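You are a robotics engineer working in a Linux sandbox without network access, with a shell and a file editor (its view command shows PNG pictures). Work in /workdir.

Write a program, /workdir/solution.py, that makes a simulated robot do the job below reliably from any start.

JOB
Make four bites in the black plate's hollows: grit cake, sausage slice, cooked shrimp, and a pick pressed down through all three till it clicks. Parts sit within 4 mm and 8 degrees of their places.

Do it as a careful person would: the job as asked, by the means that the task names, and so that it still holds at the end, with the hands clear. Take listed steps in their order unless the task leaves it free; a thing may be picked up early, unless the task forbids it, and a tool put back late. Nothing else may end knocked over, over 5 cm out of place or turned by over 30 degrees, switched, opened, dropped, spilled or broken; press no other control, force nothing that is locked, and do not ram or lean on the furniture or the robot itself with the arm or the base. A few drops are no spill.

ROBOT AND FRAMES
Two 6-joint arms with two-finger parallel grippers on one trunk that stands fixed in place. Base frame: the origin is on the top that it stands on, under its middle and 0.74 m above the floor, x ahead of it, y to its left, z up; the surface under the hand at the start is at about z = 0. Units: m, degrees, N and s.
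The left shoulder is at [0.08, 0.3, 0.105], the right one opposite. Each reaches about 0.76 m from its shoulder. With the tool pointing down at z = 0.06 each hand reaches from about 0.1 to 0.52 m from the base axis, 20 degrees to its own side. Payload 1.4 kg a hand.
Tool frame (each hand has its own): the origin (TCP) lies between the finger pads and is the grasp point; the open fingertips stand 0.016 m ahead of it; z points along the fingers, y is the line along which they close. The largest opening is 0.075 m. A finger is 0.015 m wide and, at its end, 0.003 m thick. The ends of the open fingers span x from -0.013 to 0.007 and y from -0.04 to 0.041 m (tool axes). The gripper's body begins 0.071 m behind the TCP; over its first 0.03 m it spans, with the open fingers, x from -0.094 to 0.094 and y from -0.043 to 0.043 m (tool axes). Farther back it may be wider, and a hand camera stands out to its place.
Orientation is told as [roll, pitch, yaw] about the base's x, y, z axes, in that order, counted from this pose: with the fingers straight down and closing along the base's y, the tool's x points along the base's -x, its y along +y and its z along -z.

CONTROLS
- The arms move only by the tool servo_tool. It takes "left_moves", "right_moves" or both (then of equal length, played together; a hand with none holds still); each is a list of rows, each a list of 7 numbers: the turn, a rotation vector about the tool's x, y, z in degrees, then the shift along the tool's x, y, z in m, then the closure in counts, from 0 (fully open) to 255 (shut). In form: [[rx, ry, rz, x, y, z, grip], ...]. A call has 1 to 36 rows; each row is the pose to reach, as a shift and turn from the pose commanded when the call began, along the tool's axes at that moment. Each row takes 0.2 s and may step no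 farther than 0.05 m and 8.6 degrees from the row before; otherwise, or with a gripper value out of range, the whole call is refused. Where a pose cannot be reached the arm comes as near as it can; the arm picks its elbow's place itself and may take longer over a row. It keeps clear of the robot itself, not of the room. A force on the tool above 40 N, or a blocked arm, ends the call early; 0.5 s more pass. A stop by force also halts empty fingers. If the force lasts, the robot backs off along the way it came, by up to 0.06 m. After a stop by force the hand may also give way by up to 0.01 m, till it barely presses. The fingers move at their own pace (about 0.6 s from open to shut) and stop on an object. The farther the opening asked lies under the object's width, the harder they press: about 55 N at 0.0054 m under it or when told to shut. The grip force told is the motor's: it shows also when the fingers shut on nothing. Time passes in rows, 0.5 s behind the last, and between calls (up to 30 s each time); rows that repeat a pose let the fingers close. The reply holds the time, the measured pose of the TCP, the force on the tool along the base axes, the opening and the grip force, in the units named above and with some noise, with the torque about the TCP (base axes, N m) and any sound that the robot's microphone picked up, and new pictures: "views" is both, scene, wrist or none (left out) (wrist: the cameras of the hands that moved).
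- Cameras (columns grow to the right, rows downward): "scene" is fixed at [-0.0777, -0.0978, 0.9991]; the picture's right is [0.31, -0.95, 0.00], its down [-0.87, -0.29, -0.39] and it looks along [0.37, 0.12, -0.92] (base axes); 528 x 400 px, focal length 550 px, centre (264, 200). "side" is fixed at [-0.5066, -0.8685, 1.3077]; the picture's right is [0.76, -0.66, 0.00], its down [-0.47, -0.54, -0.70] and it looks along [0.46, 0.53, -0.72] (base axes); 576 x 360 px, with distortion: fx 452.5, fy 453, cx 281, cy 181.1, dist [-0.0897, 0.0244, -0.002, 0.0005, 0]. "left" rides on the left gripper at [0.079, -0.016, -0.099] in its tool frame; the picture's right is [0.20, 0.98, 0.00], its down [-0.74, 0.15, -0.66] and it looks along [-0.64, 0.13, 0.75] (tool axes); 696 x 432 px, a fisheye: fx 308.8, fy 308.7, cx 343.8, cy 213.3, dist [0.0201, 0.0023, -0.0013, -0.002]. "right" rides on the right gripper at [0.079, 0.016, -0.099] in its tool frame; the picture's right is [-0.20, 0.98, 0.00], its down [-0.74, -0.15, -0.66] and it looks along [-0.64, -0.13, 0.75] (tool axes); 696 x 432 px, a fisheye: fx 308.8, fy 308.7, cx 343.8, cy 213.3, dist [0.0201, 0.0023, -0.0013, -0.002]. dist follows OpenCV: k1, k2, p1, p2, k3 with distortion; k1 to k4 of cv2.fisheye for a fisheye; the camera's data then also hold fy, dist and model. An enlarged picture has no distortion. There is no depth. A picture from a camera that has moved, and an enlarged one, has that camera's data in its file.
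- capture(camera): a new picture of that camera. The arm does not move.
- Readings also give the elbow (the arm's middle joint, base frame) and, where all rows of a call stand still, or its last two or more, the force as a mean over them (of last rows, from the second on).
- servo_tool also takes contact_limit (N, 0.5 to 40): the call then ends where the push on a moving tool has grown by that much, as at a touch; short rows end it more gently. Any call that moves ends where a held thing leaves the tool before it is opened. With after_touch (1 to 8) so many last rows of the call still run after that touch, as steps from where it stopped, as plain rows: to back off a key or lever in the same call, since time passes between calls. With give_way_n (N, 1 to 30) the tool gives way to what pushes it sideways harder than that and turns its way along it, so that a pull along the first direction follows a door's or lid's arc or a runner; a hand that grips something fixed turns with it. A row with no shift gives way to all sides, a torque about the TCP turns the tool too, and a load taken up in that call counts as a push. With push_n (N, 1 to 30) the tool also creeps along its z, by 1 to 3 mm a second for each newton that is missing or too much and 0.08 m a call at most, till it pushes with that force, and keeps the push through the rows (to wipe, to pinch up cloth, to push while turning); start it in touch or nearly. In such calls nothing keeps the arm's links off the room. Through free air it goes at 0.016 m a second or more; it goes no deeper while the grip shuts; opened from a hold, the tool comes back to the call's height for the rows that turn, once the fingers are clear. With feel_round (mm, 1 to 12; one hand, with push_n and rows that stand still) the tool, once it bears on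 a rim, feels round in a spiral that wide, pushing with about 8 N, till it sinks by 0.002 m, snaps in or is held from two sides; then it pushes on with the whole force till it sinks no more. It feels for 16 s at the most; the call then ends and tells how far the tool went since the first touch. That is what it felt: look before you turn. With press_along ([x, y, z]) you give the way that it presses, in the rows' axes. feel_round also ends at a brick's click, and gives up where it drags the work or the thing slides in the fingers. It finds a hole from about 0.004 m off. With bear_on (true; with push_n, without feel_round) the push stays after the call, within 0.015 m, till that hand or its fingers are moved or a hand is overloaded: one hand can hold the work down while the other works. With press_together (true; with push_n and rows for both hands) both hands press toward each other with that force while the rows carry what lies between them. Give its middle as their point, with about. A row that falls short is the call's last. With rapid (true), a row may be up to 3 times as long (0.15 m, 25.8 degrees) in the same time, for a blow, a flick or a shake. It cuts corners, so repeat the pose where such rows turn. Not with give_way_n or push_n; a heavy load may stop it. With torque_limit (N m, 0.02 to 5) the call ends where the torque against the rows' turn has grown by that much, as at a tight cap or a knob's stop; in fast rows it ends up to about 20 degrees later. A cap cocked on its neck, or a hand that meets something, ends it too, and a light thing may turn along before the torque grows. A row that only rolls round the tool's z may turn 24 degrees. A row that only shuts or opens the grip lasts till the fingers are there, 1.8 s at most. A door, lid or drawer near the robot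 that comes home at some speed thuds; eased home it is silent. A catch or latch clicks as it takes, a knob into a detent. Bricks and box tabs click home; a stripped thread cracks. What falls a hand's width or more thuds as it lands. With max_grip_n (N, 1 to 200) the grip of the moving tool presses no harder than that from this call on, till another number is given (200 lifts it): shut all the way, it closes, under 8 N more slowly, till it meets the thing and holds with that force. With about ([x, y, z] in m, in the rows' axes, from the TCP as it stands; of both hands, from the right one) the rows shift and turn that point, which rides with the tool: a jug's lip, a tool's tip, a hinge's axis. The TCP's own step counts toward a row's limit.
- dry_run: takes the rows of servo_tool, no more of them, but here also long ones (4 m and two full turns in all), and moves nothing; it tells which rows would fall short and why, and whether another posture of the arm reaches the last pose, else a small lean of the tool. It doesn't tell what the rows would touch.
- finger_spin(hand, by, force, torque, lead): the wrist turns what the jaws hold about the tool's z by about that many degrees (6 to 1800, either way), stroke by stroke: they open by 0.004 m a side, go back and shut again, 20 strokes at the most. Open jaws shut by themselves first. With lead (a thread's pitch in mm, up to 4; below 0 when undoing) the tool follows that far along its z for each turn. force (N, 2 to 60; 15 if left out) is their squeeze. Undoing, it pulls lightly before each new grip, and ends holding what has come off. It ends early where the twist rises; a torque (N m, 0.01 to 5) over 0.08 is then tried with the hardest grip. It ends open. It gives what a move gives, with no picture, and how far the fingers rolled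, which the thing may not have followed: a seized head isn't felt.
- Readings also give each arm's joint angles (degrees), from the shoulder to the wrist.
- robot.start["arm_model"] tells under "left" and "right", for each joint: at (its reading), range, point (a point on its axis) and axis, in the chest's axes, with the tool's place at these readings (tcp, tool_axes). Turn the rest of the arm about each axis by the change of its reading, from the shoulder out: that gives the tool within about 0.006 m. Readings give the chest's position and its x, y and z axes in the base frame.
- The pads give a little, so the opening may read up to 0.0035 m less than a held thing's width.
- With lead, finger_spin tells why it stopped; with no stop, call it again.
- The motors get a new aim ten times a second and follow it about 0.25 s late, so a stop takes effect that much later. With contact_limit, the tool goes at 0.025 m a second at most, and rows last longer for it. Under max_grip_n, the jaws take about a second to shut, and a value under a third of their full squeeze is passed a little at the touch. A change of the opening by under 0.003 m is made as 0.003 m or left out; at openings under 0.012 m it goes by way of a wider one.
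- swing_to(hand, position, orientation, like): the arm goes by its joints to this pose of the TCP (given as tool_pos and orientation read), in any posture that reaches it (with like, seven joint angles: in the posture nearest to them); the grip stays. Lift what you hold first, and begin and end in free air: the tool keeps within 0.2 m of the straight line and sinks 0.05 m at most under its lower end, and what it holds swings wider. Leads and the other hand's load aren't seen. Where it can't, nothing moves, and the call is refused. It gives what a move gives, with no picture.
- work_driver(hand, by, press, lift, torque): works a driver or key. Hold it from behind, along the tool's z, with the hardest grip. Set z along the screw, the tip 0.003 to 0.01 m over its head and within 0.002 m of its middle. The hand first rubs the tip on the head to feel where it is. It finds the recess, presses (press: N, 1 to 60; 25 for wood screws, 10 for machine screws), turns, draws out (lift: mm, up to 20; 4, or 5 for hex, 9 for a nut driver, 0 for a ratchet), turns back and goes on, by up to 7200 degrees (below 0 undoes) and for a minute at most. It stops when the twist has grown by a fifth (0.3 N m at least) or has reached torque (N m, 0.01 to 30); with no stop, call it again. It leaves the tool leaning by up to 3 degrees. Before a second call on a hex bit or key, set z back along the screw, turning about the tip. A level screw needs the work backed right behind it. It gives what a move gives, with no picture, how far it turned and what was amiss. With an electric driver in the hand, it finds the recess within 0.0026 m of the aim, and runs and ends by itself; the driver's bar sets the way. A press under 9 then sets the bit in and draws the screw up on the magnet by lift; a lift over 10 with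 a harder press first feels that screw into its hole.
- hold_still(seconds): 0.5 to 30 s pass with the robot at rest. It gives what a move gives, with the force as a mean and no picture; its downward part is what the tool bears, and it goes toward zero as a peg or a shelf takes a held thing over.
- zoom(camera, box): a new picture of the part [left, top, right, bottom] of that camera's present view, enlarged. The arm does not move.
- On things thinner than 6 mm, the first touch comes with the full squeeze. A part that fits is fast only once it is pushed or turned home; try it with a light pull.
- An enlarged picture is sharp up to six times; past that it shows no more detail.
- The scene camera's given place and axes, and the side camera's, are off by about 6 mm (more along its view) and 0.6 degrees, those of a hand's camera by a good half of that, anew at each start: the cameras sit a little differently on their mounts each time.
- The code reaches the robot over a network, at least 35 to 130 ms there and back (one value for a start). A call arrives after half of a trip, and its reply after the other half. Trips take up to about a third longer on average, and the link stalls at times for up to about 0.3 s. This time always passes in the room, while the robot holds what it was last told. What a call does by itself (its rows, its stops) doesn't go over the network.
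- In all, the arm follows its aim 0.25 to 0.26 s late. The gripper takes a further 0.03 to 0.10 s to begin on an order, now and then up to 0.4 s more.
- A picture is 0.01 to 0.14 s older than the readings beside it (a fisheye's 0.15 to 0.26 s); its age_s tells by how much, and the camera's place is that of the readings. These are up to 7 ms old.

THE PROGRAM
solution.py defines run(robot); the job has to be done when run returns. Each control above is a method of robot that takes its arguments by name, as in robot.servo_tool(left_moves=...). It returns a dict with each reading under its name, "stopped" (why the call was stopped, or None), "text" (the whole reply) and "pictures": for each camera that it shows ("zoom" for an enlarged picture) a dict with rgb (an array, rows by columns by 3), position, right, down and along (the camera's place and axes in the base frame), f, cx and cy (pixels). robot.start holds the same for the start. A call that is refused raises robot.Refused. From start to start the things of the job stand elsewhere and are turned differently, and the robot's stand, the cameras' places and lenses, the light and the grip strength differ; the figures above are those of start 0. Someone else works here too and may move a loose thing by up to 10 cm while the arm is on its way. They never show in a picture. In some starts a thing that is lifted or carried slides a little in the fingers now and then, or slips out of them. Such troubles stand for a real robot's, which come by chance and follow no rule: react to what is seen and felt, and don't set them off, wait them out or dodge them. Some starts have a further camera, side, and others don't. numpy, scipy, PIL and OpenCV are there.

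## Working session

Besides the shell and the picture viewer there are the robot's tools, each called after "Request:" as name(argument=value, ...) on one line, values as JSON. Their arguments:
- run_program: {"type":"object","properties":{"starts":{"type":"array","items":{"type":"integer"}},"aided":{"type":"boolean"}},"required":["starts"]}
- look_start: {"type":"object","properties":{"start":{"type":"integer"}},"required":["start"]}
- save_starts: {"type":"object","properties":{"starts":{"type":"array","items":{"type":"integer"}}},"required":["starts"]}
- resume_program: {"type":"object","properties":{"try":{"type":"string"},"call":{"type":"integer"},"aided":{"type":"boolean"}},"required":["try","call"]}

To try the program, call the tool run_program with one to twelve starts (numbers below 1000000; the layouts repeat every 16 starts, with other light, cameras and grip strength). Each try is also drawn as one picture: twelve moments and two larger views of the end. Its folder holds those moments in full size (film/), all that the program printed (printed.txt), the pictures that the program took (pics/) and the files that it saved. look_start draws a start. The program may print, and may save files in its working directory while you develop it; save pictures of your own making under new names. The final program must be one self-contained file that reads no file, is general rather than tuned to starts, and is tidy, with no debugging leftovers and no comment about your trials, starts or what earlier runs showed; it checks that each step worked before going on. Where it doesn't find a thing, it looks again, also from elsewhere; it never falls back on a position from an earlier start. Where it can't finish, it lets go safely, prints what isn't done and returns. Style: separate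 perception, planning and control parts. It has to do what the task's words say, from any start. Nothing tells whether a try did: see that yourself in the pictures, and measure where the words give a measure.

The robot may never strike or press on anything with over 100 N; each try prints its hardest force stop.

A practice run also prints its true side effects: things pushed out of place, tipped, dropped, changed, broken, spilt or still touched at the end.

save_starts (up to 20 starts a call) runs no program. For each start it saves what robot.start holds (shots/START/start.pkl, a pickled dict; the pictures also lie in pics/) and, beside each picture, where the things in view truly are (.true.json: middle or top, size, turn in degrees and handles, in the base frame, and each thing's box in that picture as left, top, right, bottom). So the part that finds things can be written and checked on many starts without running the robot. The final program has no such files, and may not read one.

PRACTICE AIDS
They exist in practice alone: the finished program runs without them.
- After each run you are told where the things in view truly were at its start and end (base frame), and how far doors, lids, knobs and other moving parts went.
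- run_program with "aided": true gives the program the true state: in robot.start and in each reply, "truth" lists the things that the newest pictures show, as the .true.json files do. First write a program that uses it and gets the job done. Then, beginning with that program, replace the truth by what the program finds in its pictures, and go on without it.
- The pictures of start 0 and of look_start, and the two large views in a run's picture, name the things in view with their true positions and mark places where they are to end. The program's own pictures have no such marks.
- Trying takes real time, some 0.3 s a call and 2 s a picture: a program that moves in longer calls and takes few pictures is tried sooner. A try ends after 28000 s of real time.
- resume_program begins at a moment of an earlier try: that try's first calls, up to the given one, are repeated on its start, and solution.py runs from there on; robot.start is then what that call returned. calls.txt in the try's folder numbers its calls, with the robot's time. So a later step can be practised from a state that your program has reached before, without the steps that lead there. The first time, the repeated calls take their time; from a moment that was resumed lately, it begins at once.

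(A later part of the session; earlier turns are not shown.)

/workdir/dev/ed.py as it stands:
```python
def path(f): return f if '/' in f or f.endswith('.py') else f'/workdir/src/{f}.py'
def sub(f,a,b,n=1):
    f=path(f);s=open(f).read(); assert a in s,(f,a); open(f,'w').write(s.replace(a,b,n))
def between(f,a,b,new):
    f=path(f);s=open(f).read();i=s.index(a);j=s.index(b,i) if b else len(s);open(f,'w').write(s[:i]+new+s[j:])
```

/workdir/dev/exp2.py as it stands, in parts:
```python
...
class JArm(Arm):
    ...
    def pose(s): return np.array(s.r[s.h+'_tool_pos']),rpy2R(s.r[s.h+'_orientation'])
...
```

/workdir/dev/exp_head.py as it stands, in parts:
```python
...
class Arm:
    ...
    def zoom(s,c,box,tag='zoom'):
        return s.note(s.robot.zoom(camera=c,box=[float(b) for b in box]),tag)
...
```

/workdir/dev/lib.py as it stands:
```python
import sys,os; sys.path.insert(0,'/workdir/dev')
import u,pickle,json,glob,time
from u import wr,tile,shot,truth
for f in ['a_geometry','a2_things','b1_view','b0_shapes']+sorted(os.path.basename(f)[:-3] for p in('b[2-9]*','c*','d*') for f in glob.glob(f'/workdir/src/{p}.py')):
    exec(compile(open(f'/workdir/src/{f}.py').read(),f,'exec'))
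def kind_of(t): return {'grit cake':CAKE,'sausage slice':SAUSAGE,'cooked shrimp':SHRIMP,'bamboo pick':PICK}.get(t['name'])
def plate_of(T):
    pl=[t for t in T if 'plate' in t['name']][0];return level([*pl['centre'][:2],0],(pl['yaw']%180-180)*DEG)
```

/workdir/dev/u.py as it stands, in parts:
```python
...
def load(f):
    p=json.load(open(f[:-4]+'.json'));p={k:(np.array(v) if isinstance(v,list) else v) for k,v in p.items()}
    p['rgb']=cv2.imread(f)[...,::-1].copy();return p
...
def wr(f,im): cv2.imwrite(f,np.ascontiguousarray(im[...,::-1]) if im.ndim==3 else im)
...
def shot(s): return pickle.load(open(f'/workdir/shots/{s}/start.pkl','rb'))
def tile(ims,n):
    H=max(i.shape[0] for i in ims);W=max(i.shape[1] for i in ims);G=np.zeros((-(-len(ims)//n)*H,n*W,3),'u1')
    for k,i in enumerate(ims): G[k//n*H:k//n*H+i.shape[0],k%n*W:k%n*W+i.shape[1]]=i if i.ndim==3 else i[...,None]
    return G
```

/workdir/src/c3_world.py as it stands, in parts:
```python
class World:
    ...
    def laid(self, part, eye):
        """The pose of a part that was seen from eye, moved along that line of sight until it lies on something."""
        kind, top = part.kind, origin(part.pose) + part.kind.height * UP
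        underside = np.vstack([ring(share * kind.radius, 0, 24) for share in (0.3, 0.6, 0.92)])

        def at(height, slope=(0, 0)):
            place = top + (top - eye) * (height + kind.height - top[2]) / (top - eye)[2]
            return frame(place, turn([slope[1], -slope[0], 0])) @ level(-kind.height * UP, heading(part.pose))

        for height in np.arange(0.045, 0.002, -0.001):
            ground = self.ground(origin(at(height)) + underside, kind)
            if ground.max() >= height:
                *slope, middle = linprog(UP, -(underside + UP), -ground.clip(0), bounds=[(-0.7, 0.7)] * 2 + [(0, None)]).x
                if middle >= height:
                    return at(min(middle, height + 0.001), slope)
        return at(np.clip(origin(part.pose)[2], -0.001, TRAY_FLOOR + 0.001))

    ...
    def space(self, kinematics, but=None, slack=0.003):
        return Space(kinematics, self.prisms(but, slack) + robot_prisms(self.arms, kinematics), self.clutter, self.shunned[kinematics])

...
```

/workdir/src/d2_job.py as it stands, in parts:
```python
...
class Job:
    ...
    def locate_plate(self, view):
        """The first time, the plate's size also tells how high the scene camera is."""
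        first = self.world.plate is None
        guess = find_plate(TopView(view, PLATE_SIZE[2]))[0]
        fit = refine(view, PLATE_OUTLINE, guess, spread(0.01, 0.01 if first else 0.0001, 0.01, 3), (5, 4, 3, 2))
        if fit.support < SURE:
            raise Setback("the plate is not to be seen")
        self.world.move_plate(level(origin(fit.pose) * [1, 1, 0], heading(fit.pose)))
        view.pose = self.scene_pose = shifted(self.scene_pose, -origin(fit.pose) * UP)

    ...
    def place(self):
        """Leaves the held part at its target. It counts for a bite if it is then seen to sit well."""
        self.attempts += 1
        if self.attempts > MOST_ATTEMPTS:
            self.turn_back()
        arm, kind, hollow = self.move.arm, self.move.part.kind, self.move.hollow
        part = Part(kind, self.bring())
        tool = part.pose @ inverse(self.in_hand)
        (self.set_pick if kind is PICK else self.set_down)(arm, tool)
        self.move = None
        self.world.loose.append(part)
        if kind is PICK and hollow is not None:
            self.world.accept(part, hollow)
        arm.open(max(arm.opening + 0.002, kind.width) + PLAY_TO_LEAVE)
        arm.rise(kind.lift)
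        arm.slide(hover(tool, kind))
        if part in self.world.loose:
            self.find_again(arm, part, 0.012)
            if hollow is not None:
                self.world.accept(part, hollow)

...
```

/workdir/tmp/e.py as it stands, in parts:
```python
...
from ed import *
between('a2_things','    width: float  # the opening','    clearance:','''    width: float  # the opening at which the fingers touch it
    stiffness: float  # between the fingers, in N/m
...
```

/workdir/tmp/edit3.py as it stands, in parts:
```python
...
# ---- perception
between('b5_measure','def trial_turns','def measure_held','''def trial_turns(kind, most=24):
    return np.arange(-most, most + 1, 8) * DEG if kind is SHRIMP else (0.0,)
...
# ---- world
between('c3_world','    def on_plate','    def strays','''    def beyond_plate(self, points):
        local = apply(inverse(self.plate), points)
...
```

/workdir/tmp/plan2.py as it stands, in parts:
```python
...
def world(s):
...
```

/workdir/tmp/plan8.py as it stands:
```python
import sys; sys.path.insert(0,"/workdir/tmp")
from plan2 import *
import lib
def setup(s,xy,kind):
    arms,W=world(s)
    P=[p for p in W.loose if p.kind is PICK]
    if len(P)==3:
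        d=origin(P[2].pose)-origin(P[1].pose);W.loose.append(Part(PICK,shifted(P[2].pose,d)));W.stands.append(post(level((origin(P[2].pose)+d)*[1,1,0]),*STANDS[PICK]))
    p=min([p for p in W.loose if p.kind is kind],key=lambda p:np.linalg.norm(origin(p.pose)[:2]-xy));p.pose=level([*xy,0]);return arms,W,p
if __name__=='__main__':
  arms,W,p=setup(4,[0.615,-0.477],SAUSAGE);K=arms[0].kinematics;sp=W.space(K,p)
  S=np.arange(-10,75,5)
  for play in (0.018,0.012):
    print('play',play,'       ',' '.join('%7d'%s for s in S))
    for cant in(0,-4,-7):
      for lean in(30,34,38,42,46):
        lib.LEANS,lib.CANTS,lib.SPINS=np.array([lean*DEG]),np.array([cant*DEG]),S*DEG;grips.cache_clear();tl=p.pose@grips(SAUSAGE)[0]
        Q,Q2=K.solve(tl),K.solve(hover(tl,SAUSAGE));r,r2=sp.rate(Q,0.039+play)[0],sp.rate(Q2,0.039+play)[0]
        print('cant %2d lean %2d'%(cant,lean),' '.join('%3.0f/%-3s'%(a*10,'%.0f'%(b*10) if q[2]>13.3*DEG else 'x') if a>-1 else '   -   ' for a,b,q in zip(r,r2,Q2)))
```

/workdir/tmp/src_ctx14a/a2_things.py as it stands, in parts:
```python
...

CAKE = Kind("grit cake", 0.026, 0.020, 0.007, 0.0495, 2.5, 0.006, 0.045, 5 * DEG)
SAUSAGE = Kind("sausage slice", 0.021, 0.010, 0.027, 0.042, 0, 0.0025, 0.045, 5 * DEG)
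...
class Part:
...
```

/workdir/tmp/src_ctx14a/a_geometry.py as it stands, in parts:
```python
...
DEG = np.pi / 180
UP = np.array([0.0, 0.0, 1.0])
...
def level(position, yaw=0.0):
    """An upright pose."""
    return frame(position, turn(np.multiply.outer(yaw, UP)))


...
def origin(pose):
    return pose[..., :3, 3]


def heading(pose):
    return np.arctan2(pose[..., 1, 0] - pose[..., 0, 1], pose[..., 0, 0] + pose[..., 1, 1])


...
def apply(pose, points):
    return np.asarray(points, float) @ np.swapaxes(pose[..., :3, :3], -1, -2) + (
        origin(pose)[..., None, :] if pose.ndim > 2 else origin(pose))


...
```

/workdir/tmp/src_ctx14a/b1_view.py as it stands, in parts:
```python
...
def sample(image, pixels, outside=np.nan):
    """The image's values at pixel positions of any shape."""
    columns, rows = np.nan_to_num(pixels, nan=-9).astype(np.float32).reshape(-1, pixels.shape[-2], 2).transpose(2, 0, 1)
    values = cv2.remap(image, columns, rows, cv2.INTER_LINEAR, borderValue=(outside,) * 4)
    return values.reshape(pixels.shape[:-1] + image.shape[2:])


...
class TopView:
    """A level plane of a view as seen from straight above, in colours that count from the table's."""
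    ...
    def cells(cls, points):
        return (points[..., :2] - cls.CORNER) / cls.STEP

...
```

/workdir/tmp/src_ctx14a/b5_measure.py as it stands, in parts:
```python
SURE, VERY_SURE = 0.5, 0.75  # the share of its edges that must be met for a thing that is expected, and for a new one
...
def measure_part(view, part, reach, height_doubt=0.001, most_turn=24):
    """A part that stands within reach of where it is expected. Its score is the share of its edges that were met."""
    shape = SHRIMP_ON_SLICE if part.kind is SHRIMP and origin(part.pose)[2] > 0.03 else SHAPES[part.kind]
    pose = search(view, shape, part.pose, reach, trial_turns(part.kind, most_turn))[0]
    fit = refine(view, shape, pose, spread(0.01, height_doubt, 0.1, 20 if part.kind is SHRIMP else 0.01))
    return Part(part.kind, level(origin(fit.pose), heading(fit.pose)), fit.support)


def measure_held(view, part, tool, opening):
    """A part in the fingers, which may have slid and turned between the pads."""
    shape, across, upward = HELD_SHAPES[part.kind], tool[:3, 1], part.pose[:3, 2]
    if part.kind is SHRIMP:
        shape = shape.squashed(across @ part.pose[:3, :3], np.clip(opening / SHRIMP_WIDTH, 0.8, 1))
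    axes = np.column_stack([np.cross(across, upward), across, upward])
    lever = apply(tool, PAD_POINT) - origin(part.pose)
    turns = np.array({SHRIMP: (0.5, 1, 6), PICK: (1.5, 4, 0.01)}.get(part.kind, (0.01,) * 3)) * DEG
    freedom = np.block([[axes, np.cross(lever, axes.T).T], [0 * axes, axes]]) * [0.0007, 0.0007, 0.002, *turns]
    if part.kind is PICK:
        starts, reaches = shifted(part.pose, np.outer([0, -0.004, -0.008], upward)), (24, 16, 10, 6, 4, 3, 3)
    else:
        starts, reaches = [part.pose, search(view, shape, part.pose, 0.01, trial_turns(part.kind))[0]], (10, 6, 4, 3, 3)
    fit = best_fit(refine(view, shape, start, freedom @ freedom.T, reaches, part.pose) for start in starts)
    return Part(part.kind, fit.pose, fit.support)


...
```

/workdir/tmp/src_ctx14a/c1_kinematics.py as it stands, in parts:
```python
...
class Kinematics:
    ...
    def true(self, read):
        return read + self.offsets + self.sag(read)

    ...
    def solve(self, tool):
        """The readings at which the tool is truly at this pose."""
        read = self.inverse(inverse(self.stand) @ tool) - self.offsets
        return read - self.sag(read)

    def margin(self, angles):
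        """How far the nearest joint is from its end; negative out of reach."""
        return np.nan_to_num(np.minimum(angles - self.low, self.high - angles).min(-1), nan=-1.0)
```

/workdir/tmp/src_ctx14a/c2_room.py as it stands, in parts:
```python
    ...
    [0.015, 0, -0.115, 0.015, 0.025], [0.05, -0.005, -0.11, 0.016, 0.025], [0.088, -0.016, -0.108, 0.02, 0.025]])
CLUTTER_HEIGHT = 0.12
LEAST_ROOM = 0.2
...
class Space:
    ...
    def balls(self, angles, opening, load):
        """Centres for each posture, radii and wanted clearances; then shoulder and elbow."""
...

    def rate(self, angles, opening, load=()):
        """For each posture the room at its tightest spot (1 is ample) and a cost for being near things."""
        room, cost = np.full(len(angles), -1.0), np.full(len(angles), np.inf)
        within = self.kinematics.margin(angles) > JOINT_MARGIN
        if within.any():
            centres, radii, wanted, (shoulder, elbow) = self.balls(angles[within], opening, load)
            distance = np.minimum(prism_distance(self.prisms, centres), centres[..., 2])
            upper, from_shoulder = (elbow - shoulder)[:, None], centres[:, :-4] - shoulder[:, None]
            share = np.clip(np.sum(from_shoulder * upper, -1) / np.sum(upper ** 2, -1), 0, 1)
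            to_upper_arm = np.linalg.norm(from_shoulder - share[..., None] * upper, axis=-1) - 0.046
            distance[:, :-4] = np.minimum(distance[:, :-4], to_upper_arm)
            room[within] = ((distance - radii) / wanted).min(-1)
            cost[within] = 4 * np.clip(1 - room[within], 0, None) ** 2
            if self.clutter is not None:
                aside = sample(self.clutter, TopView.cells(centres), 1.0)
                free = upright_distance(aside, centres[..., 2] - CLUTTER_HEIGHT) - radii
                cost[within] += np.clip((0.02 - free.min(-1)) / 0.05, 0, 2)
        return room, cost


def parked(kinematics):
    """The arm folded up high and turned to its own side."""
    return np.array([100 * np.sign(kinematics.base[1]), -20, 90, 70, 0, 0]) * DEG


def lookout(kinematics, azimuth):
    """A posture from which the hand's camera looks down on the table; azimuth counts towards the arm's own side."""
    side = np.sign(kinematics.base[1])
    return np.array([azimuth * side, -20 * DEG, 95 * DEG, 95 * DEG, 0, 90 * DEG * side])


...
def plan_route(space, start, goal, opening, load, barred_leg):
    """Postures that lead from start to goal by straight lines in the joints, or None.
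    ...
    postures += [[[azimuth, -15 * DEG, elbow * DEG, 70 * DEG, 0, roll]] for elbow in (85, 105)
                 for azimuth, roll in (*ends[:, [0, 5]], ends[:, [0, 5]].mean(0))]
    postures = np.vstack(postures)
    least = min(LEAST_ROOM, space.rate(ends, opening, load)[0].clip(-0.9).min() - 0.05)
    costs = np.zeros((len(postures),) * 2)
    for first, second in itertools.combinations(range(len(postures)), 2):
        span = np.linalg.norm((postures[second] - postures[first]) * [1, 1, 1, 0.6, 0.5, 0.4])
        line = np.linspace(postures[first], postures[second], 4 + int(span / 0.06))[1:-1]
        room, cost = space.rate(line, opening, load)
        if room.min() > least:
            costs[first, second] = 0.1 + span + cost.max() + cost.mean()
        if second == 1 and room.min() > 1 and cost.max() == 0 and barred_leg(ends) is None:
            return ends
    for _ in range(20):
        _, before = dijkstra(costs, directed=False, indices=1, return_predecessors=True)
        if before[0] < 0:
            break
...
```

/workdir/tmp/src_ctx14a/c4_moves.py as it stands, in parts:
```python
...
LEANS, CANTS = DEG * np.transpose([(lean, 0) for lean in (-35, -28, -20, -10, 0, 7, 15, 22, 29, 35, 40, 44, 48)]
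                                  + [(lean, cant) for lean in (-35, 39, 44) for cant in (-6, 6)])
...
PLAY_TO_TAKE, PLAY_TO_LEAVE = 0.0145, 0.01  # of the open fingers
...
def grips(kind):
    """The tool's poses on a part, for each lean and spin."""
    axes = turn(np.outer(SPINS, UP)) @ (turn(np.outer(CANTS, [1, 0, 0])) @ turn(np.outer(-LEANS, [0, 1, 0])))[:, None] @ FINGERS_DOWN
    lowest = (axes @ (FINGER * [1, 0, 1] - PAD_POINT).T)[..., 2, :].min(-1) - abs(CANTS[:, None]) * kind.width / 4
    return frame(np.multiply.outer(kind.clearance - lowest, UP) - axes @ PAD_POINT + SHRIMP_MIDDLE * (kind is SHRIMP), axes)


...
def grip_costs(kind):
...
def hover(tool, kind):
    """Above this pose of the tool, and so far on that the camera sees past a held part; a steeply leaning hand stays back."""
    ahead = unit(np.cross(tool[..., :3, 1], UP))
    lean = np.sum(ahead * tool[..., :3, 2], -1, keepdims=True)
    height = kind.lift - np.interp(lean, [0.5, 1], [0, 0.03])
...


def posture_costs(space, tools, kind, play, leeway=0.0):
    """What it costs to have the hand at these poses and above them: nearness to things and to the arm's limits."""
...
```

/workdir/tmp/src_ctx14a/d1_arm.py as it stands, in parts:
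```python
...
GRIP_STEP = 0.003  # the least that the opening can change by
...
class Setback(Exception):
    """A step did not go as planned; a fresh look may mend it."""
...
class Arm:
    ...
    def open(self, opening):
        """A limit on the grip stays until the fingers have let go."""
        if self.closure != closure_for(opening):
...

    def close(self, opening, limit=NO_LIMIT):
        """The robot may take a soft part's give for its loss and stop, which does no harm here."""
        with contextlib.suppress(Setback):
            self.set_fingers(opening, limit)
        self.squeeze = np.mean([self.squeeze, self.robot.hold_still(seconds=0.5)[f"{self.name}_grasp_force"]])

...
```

View /workdir/tmp/a.png

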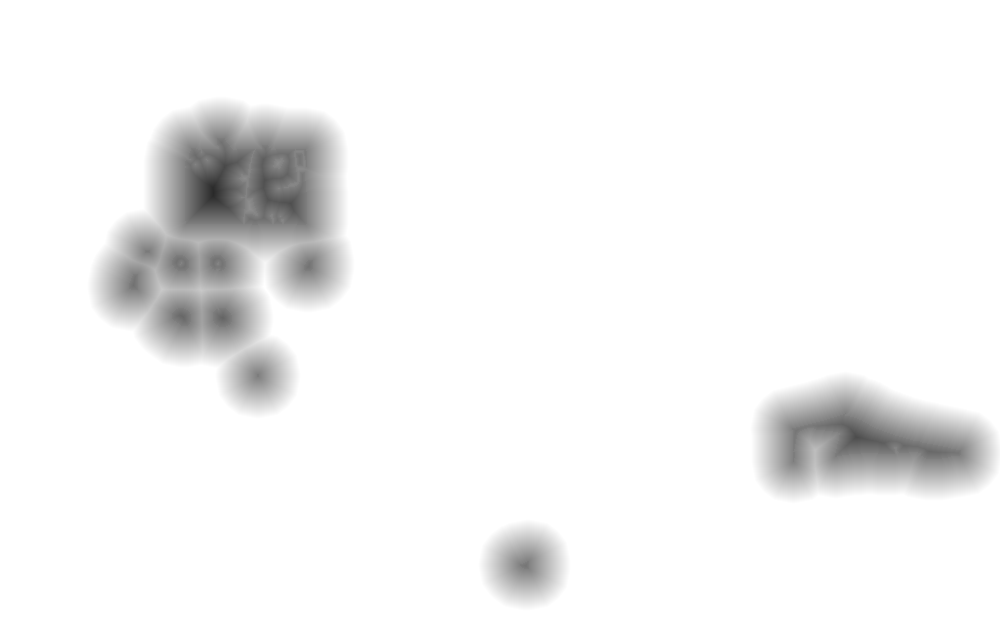

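```bash
cd /workdir && cat tmp/plan2.py | head -30; cat > tmp/route1.py <<'E'
import sys; sys.path.insert(0,"/workdir/tmp")
from plan8 import *
arms,W,p=setup(4,[0.222,-0.203],CAKE)
im=cv2.imread('/workdir/runs/060_start36/clutter454.png',0)[::-1,::-1].T
W.clutter=np.float32((im-128.0)/2000).copy()
K=arms[1].kinematics;sp=W.space(K,p)
t=posture_costs(sp,p.pose@grips(CAKE),CAKE,PLAY_TO_TAKE)+grip_costs(CAKE)
for li in np.where(abs(LEANS-40*DEG)<1e-6)[0]:
    g=grips(CAKE)[li,t[li].argmin()];goal=K.solve(hover(p.pose@g,CAKE));print(goal/DEG,t[li].min())
    R=plan_route(W.space(K),parked(K),goal,0.064,(),lambda r:None);print(np.round(R/DEG))
    for a,b in zip(R,R[1:]):
        Q=np.linspace(a,b,20);c,r,w,_=sp.balls(Q,0.064,());room,cost=sp.rate(Q,0.064)
        for q,cc,co in zip(Q,c,cost):
            i=(cc[:,2]-r).argmin();print(np.round(cc[i],3),'aside %.3f'%sample(W.clutter,TopView.cells(cc),1.0)[i],'cost %.2f'%co)
E
python tmp/route1.py; python - <<'E'
import json,glob
for s in range(16):
    for f in glob.glob(f'/workdir/shots/{s}/pics/*.true.json')+glob.glob(f'/workdir/shots/{s}/*.true.json'):
        T=json.load(open(f));T=T if isinstance(T,list) else T.get('things',T)
        for t in T:
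            if not any(k in t['name'] for k in('cake','sausage','shrimp','pick','plate')): print(s,t['name'],t['centre'],t.get('size'),t.get('foot_top_z'))
E
```

```text
import sys; sys.path.insert(0,"/workdir/dev")
from lib import *
def world(s):
    class R: start=shot(s)
    arms=[Arm(R,h) for h in('right','left')];W=World([a.kinematics for a in arms]);T=truth(s)+truth(s+16)+truth(s+32)
    for a in arms: a.kinematics.set_errors(USUAL_ERRORS[:6],USUAL_ERRORS[6:12])
    pl=[t for t in T if 'plate' in t['name']][0];W.plate=plate_of(T)
    pics=[shot(k)['pictures']['scene'] for k in(s,s+16,s+32)]+[pickle.load(open(f,'rb'))[1]['pic'] for f in glob.glob(f'runs/01[78]_start{s}/log.pkl')]
    cs=[]
    for p in pics:
        v=View(p);P=refine(v,PLATE_OUTLINE,find_plate(TopView(v,0.012))[0],spread(.01,.01,.01,3),(5,4,3,2)).pose;v.pose=W.plate@inverse(P)@v.pose
        cs.append(refine(v,CARD_SHAPE,find_card(TopView(v,0.0))[0],spread(.02,.0001,.01,3),(10,8,6,4,3)))
    W.card=max(cs,key=lambda c:c.support*(origin(c.pose)[0]>0.35)).pose;print([(origin(c.pose)[:2].round(3).tolist(),round(c.support,2)) for c in cs if c.support>0.6])
    for t in T:
        k=kind_of(t);p=level([*t['centre'][:2],t['foot_top_z'][0]],t['yaw']*DEG)
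        if k and all(apart(p,q.pose)>0.02 for q in W.loose): W.loose.append(Part(k,p))
    W.stands=[post(level(origin(p.pose)*[1,1,0]),*STANDS[p.kind]) for p in W.loose if p.kind in STANDS]
    return arms,W
if __name__=='__main__':
  for s in range(16):
    arms,W=world(s);pickle.dump((W.plate,W.card),open(f'tmp/card{s}.pkl','wb'));print(s,'card',origin(W.card)[:2].round(2),round(heading(W.card)/DEG),[sum(p.kind is k for p in W.loose) for k in KINDS])
    for p in W.loose:
        c=[(posture_costs(W.space(a.kinematics,p),p.pose@grips(p.kind),p.kind,PLAY_TO_TAKE)+grip_costs(p.kind)) for a in arms];i=np.argmin([x.min() for x in c]);
        if c[i].min()>1.5:
            a=min(arms,key=lambda a:np.linalg.norm(origin(p.pose)-a.kinematics.base)) if np.isinf(c[i].min()) else arms[i];K=a.kinematics;sp=W.space(K,p);tl=(p.pose@grips(p.kind)).reshape(-1,4,4)
            Q=K.solve(tl);Q2=K.solve(hover(tl,p.kind));room=np.minimum(sp.rate(Q,p.kind.width+PLAY_TO_TAKE)[0],sp.rate(Q2,p.kind.width+PLAY_TO_TAKE)[0]);ease=np.minimum(K.margin(Q),K.margin(Q2))
            j=c[i].argmin() if np.isfinite(c[i].min()) else np.argmax(room+10*(ease>3*DEG))
            ce,ra,wa,_=sp.balls(Q[j][None],p.kind.width+PLAY_TO_TAKE,());d=(prism_distance(sp.prisms,ce)-ra)[0];b=np.argmin(d/wa)
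            print('  ',p.kind.name[:4],origin(p.pose)[:2],a.name,'r %.3f'%np.linalg.norm(origin(p.pose)-K.base),'cost %.1f'%c[i].min(),'lean',round(LEANS[j//36]/DEG),'room %.2f'%room[j],'ease %.0f'%(ease[j]/DEG),(Q[j]/DEG).round(),'ball',b,ce[0,b].round(3),'%.4f'%d[b])
[([0.536, -0.2], np.float64(0.94)), ([0.536, -0.2], np.float64(0.94)), ([0.539, -0.2], np.float64(0.94)), ([0.536, -0.2], np.float64(0.94))]
[-83.042  62.47   11.573  99.169  38.957  81.076] infTraceback (most recent call last):
  File "/workdir/tmp/route1.py", line 10, in <module>
    R=plan_route(W.space(K),parked(K),goal,0.064,(),lambda r:None);print(np.round(R/DEG))
                                                                                  ~^~~~
TypeError: unsupported operand type(s) for /: 'NoneType' and 'float'
```

```bash
cd /workdir && cat > tmp/route1.py <<'E'
import sys; sys.path.insert(0,"/workdir/tmp")
from plan8 import *
arms,W,p=setup(4,[0.214,-0.203],CAKE)
W.loose=[q for q in W.loose if q is p or q.kind is not CAKE]
im=cv2.imread('/workdir/runs/060_start36/clutter454.png',0)[::-1,::-1].T
W.clutter=np.float32((im-128.0)/2000).copy()
K=arms[1].kinematics;sp=W.space(K,p)
t=posture_costs(sp,p.pose@grips(CAKE),CAKE,PLAY_TO_TAKE)+grip_costs(CAKE)
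for li in [t.min(1).argmin()]:
    g=grips(CAKE)[li,t[li].argmin()];goal=K.solve(hover(p.pose@g,CAKE));print(LEANS[li]/DEG,goal/DEG,t[li].min())
    R=plan_route(W.space(K),parked(K),goal,0.064,(),lambda r:None);print(np.round(R/DEG))
    for a,b in zip(R,R[1:]):
        Q=np.linspace(a,b,20);c,r,w,_=sp.balls(Q,0.064,());room,cost=sp.rate(Q,0.064)
        for q,cc,co in zip(Q,c,cost):
            i=(cc[:,2]-r).argmin();print(np.round(cc[i],3),'aside %.3f'%sample(W.clutter,TopView.cells(cc),1.0)[i],'cost %.2f'%co)
E
python tmp/route1.py; ls shots/4 shots/4/pics; python - <<'E'
import sys; sys.path.insert(0,"/workdir/dev")
from lib import *
seen={}
for s in range(48):
    for f in glob.glob(f'/workdir/shots/{s}/**/*.true.json',recursive=True):
        T=json.load(open(f));T=T if isinstance(T,list) else [v for v in T.values() if isinstance(v,list)][0]
        for t in T:
            if not any(k in t['name'] for k in('cake','sausage','shrimp','pick','plate')): seen[s%16,t['name']]=(t['centre'],t.get('foot_top_z'))
for k,v in sorted(seen.items()): print(k,v)
E
```

```text
[([0.536, -0.2], np.float64(0.94)), ([0.536, -0.2], np.float64(0.94)), ([0.539, -0.2], np.float64(0.94)), ([0.536, -0.2], np.float64(0.94))]
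29.000000000000004 [-67.659  59.212  13.918  93.84  -27.666 -64.269] 2.9910456337872944
[[100. -20.  90.  70.   0.   0.]
 [-68.  59.  14.  94. -28. -64.]]
[-0.028  0.582  0.207] aside 0.064 cost 0.00
[0.018 0.606 0.21 ] aside 0.064 cost 0.00
[0.135 0.607 0.212] aside 0.064 cost 0.00
[0.186 0.602 0.212] aside 0.064 cost 0.00
[0.237 0.589 0.211] aside 0.064 cost 0.00
[0.287 0.567 0.209] aside 0.041 cost 0.00
[0.334 0.537 0.206] aside 0.006 cost 0.00
[0.378 0.498 0.201] aside 0.011 cost 0.00
[0.415 0.452 0.196] aside 0.009 cost 0.00
[0.446 0.398 0.189] aside -0.016 cost 0.00
[0.469 0.338 0.181] aside -0.011 cost 0.00
[0.481 0.274 0.171] aside 0.017 cost 0.00
[0.483 0.207 0.16 ] aside 0.064 cost 0.00
[0.474 0.139 0.148] aside 0.064 cost 0.00
[0.453 0.072 0.135] aside 0.064 cost 0.00
[0.421 0.008 0.121] aside 0.064 cost 0.00
[ 0.378 -0.05   0.106] aside 0.064 cost 0.00
[ 0.324 -0.102  0.089] aside 0.064 cost 0.00
[ 0.262 -0.145  0.072] aside 0.064 cost 0.00
[ 0.24  -0.225  0.054] aside 0.064 cost 0.13
shots/4:
pics
start.pkl

shots/4/pics:
000_left.json
000_left.png
000_left.true.json
000_right.json
000_right.png
000_right.true.json
000_scene.json
000_scene.png
000_scene.true.json
000_side.json
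000_side.png
000_side.true.json
```

```bash
cd /workdir && python - <<'E'
import sys; sys.path.insert(0,"/workdir/dev")
from lib import *
ims=[]
for s in range(16):
    for k in (s,s+16,s+32):
        P=shot(k)['pictures']
        if 'side' in P: ims.append(P['side']['rgb'][20:300,60:560].copy());cv2.putText(ims[-1],str(k),(5,20),0,0.7,(255,255,255),2);break
print(len(ims));wr('tmp/a.png',tile(ims,3))
E
```

```text
16
```

View /workdir/tmp/a.png

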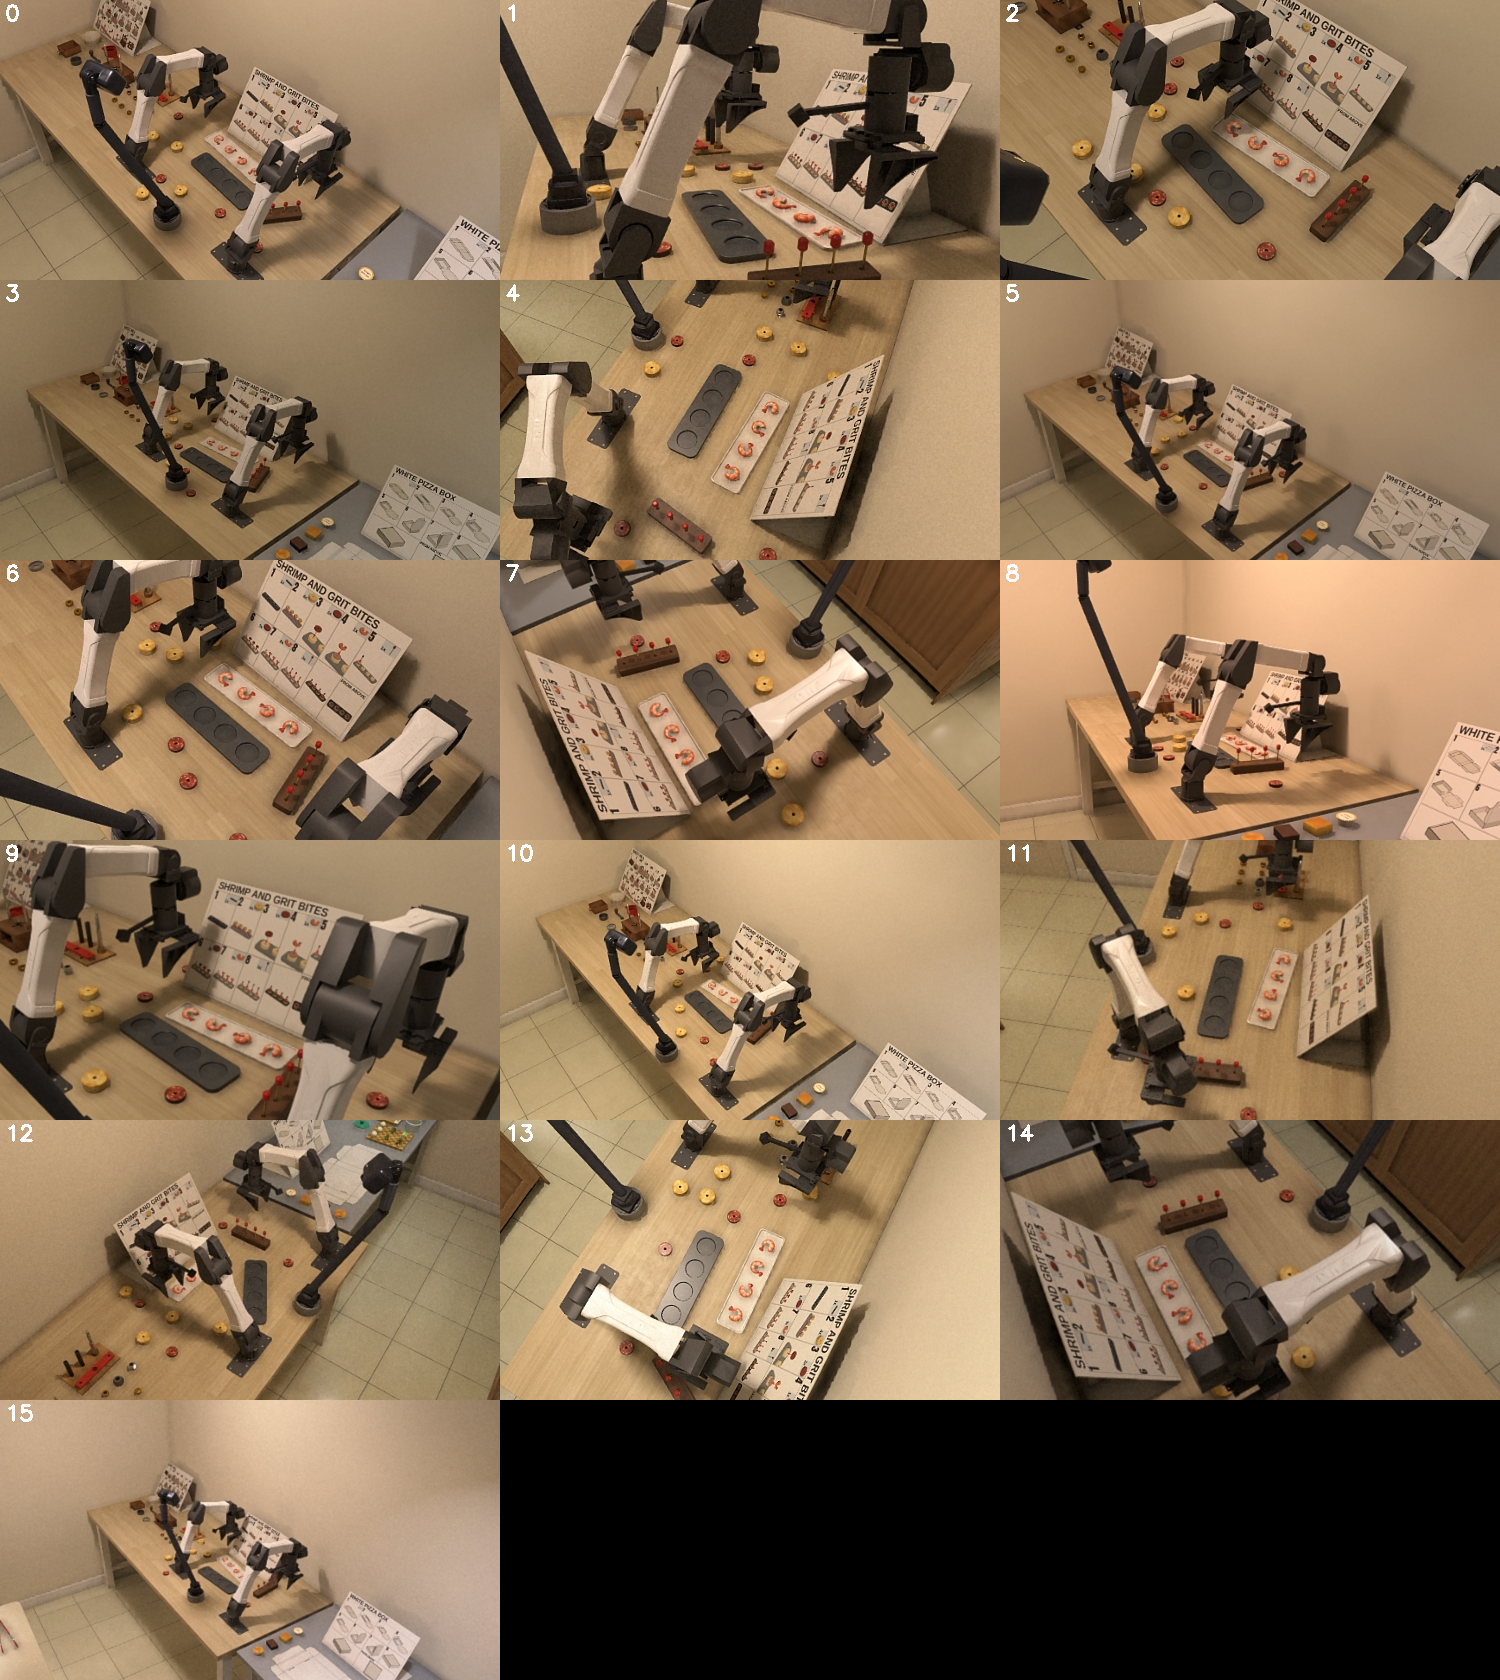

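```bash
cd /workdir && python - <<'E'
import sys; sys.path.insert(0,"/workdir/dev")
from lib import *
P=shot(12)['pictures']['side'];print({k:v for k,v in P.items() if k!='rgb'})
im=cv2.resize(P['rgb'][210:310,100:200],None,fx=8,fy=8,interpolation=cv2.INTER_CUBIC)
for i in range(0,800,80): cv2.putText(im,str(100+i//8),(i,12),0,0.4,(0,255,0),1);cv2.putText(im,str(210+i//8),(0,i),0,0.4,(0,255,0),1)
wr('tmp/a.png',im)
E
```

```text
{'position': array([-0.373,  1.056,  1.353]), 'right': array([-0.812, -0.584,  0.   ]), 'down': array([-0.434,  0.604, -0.668]), 'along': array([ 0.391, -0.543, -0.744]), 'f': 452.5, 'cx': 281.0, 'cy': 181.1, 'fy': 453.0, 'dist': array([-0.09 ,  0.024, -0.002,  0.001,  0.   ]), 'model': 'radial', 'age_s': 0.106}
```

View /workdir/tmp/a.png

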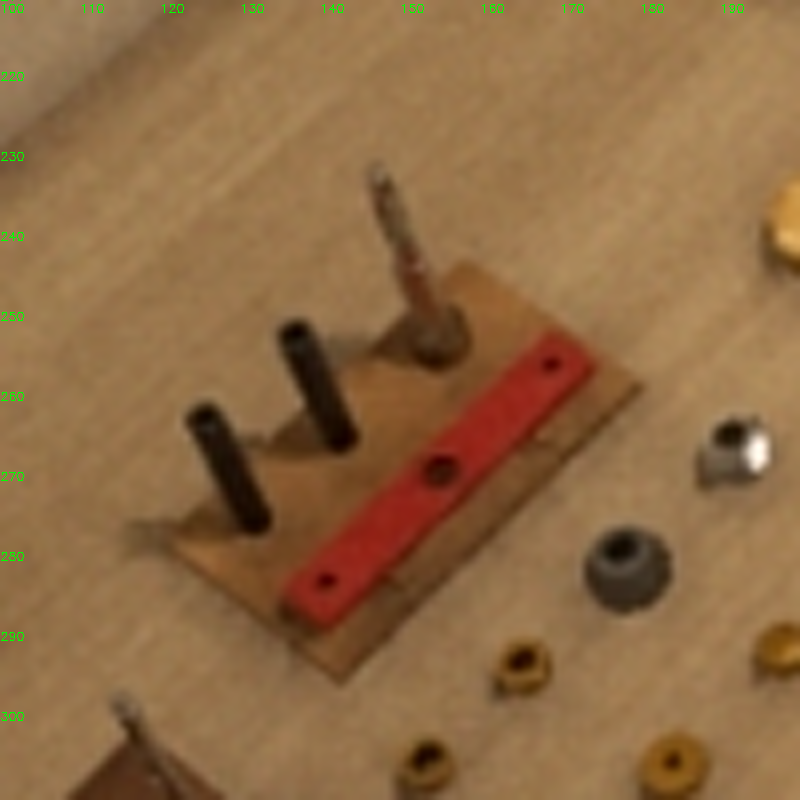

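```bash
cd /workdir && python - <<'E'
import sys; sys.path.insert(0,"/workdir/dev")
from lib import *
P=shot(12)['pictures']['side']
K=np.array([[P['f'],0,P['cx']],[0,P['fy'],P['cy']],[0,0,1]]);R=np.column_stack([P['right'],P['down'],P['along']])
def ray(px): u=cv2.undistortPoints(np.float64([[px]]),K,P['dist'])[0,0];return R@np.r_[u,1]
for foot,top in (((154.5,253.5),(147,232)),((142.5,265.5),(137,251.5)),((131.5,276),(125.5,262))):
    r=ray(foot);F=P['position']+r*(0.008-P['position'][2])/r[2];t=ray(top);s=(F-P['position'])[:2]@t[:2]/(t[:2]@t[:2]);print(F,P['position']+s*t)
E
python - <<'E'
import sys; sys.path.insert(0,"/workdir/tmp")
from plan8 import *
arms,W,p=setup(4,[0.214,-0.203],CAKE);K=arms[1].kinematics;sp=W.space(K,p)
for q in [parked(K),lookout(K,0.3),np.array([0,-15,85,70,0,0])*DEG,np.array([0,-15,105,70,0,0])*DEG]:
    c,r,w,_=sp.balls(q[None],0.064,());i=(c[0,:,2]-r).argmin();print(q/DEG,c[0,i],np.linalg.norm((c[0]-K.base)[:,:2],axis=1).max())
for li in np.where(abs(LEANS-40*DEG)<1e-6)[0]:
  for si in range(0,72,2):
    goal=K.solve(hover(p.pose@grips(CAKE)[li,si],CAKE))
    if K.margin(goal)>5*DEG and abs(goal[4])<40*DEG:
        Q=np.linspace(parked(K),goal,20);c,r,w,_=sp.balls(Q,0.064,());i=(c[9,:,2]-r).argmin();print(np.round(goal/DEG),c[9,i])
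E
```

```text
[0.494 0.614 0.008] [0.493 0.612 0.136]
[0.492 0.673 0.008] [0.491 0.671 0.094]
[0.492 0.725 0.008] [0.491 0.722 0.095]
[([0.536, -0.2], np.float64(0.94)), ([0.536, -0.2], np.float64(0.94)), ([0.539, -0.2], np.float64(0.94)), ([0.536, -0.2], np.float64(0.94))]
[100. -20.  90.  70.   0.   0.] [-0.028  0.582  0.207] 0.31351967268784825
[ 17.189 -20.     95.     95.      0.     90.   ] [0.243 0.317 0.162] 0.25921074123024107
[  0. -15.  85.  70.   0.   0.] [0.37  0.334 0.22 ] 0.3275861393159608
[  0. -15. 105.  70.   0.   0.] [0.302 0.334 0.105] 0.29750540242247553
[-62.  44.  48.  70. -38. -62.] [0.434 0.396 0.167]
[-63.  37.  59.  58. -34. -49.] [0.443 0.461 0.163]
[-64.  32.  68.  48. -28. -37.] [0.441 0.461 0.16 ]
[-66.  29.  74.  41. -22. -27.] [0.438 0.46  0.158]
[-68.  26.  78.  36. -15. -16.] [0.436 0.459 0.157]
[-71.  25.  81.  33.  -7.  -6.] [0.433 0.459 0.157]
[-73.  25.  81.  33.   1.   3.] [0.43  0.458 0.157]
[-76.  26.  79.  35.   9.  13.] [0.427 0.456 0.157]
[-78.  27.  76.  39.  17.  23.] [0.425 0.455 0.158]
[-80.  30.  71.  45.  24.  33.] [0.422 0.453 0.16 ]
[-82.  35.  63.  53.  30.  44.] [0.42  0.45  0.162]
[-83.  40.  53.  65.  34.  56.] [0.418 0.446 0.165]
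[-84.  48.  39.  79.  37.  69.] [0.418 0.442 0.171]
```

```bash
cd /workdir && python - <<'E'
import sys; sys.path.insert(0,"/workdir/dev")
from ed import *
sub('b5_measure','''    return Part(part.kind, level(origin(fit.pose), heading(fit.pose)), fit.support)''','''    return Part(part.kind, fit.pose, fit.support)''')
sub('c3_world','''kind, top = part.kind, origin(part.pose) + part.kind.height * UP''','''kind, top = part.kind, apply(part.pose, part.kind.height * UP)''')
sub('c2_room','CLUTTER_HEIGHT = 0.12','CLUTTER_HEIGHT = 0.16')
sub('c2_room','''    def rate(self, angles, opening, load=()):
        """For each posture the room at its tightest spot (1 is ample) and a cost for being near things."""''','''    def rate(self, angles, opening, load=(), wariness=1):
        """For each posture the room at its tightest spot (1 is ample) and a cost for being near things and clutter."""''')
sub('c2_room','cost[within] += np.clip((0.02','cost[within] += wariness * np.clip((0.02')
sub('c2_room','room, cost = space.rate(line, opening, load)','room, cost = space.rate(line, opening, load, wariness=4)')
sub('a2_things','0.0495, 2.5, 0.006,','0.0495, 2.5, 0.008,')
sub('d1_arm','''    def close(self, opening''','''    def let_go(self, width):
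        """Fingers that are hemmed in would hold what is round them, so they give a little again."""
        asked = max(self.opening + 0.002, width) + PLAY_TO_LEAVE
        self.open(asked)
        if self.opening < asked - GRIP_STEP:
            self.open(self.opening - GRIP_STEP)

    def close(self, opening''')
sub('d2_job','''        arm.open(max(arm.opening + 0.002, kind.width) + PLAY_TO_LEAVE)''','''        arm.let_go(kind.width)''')
sub('d2_job','''        if fit.support < SURE:
            raise Setback("the recipe card is not to be seen")
        self.world.card = fit.pose''','''        if fit.support > SURE:
            self.world.card = fit.pose
        elif self.world.card is None:
            raise Setback("the recipe card is not to be seen")''')
E
grep -n "measure_part\|\.laid(" src/*.py; cat > solution.py <<'E'
import numpy as np
def run(robot):
    def p(r): print(r['clock'],r['left_opening'],r['left_grasp_force'],r['left_tool_pos'],r['left_ft_force'],r['stopped'])
    p(robot.start)
    c=int(round((1-0.0595/0.075)*255))
    r=robot.servo_tool(left_moves=[[0,0,0,0,0,0,c]]*3,max_grip_n=2.5);p(r)
    c=int(round((1-(r['left_opening']-0.003)/0.075)*255))
    r=robot.servo_tool(left_moves=[[0,0,0,0,0,0,c]]*3,max_grip_n=200);p(r)
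    from scipy.spatial.transform import Rotation
    A=Rotation.from_euler('xyz',r['left_orientation'],degrees=True).as_matrix()@np.diag([-1,1,-1.])
    r=robot.servo_tool(left_moves=[[0,0,0,*(A.T@[0,0,0.008*i]).tolist(),c] for i in range(1,8)],views='wrist');p(r)
    robot.zoom(camera='left',box=[194, 4, 494, 304])
E
```

```text
src/b5_measure.py:10:def measure_part(view, part, reach, height_doubt=0.001, most_turn=24):
src/d2_job.py:87:            seen = measure_part(view, part, reach, 0.0002 if self.world.on_plate(part) else 0.001, most_turn)
src/d2_job.py:88:            return seen, seen if part.kind is PICK else Part(part.kind, self.world.laid(seen, origin(view.pose)), seen.score)
src/d2_job.py:120:            if measure_part(self.close_up("scene", whole, part), part, 0.004, 0.0002).score > SURE:
src/d2_job.py:277:            seen = measure_part(view, part, 0.012, 0.0002)
```

Request:
resume_program(try="060_start10", call=199)

```text
start 10: the program ran to its end; ended at 306 s after 4 calls; force stops 0; side effects: bite cake1 is still touched; picture: runs/061_start10/film.png
truly, at the start (base frame, m): long stoneware plate middle [0.312, 0.102, 0.006], turned -91.0 degrees; grit cake middle [0.12, 0.061, 0.01], turned -157.0 degrees; sausage slice middle [0.499, 0.37, 0.005], turned 165.0 degrees; cooked shrimp middle [0.435, 0.238, 0.011], turned -72.0 degrees; grit cake middle [0.608, 0.382, 0.01], turned -63.0 degrees; sausage slice middle [0.373, 0.441, 0.005], turned 173.0 degrees; cooked shrimp middle [0.448, 0.161, 0.011], turned 18.0 degrees; grit cake middle [0.207, 0.198, 0.01], turned -53.0 degrees; sausage slice middle [0.137, -0.172, 0.005], turned 26.0 degrees; cooked shrimp middle [0.458, 0.085, 0.011], turned 133.0 degrees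; grit cake middle [0.305, 0.363, 0.01], turned -21.0 degrees; sausage slice middle [0.182, -0.04, 0.005], turned 154.0 degrees; cooked shrimp middle [0.469, 0.008, 0.011], turned -152.0 degrees; bamboo pick middle [0.36, -0.175, 0.044], turned -79.0 degrees; bamboo pick middle [0.405, -0.166, 0.044], turned -79.0 degrees; bamboo pick middle [0.45, -0.157, 0.044], turned -79.0 degrees
truly, at the end (base frame, m): long stoneware plate middle [0.312, 0.102, 0.006], turned -91.0 degrees; grit cake middle [0.311, -0.015, 0.017], turned 167.0 degrees; sausage slice middle [0.499, 0.37, 0.005], turned 165.0 degrees; cooked shrimp middle [0.435, 0.238, 0.011], turned -72.0 degrees; grit cake middle [0.309, 0.22, 0.065], turned -39.0 degrees; sausage slice middle [0.373, 0.441, 0.005], turned 173.0 degrees; cooked shrimp middle [0.448, 0.161, 0.011], turned 18.0 degrees; grit cake middle [0.312, 0.063, 0.017], turned -80.0 degrees; sausage slice middle [0.137, -0.172, 0.005], turned 26.0 degrees; cooked shrimp middle [0.458, 0.085, 0.011], turned 133.0 degrees; grit cake middle [0.313, 0.141, 0.017], turned -43.0 degrees; sausage slice middle [0.182, -0.04, 0.005], turned 154.0 degrees; cooked shrimp middle [0.469, 0.008, 0.011], turned -152.0 degrees; bamboo pick middle [0.36, -0.175, 0.044], turned -79.0 degrees; bamboo pick middle [0.405, -0.166, 0.044], turned -79.0 degrees; bamboo pick middle [0.45, -0.157, 0.044], turned -79.0 degrees
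296.0 0.0461 3.2 [0.3125, 0.2277, 0.0102] [-2.0, 0.1, 0.9] None
302.1 0.0493 0.1 [0.3125, 0.2272, 0.0104] [-2.9, -0.2, 1.1] None
303.1 0.0458 3.6 [0.3129, 0.2273, 0.0105] [-2.0, -0.8, 1.5] stopped in row 3 (left hand): the held thing left the tool; the commanded pose is now the measured one
305.5 0.0458 3.5 [0.3098, 0.2283, 0.0594] [-0.6, 0.1, -4.2] None
```

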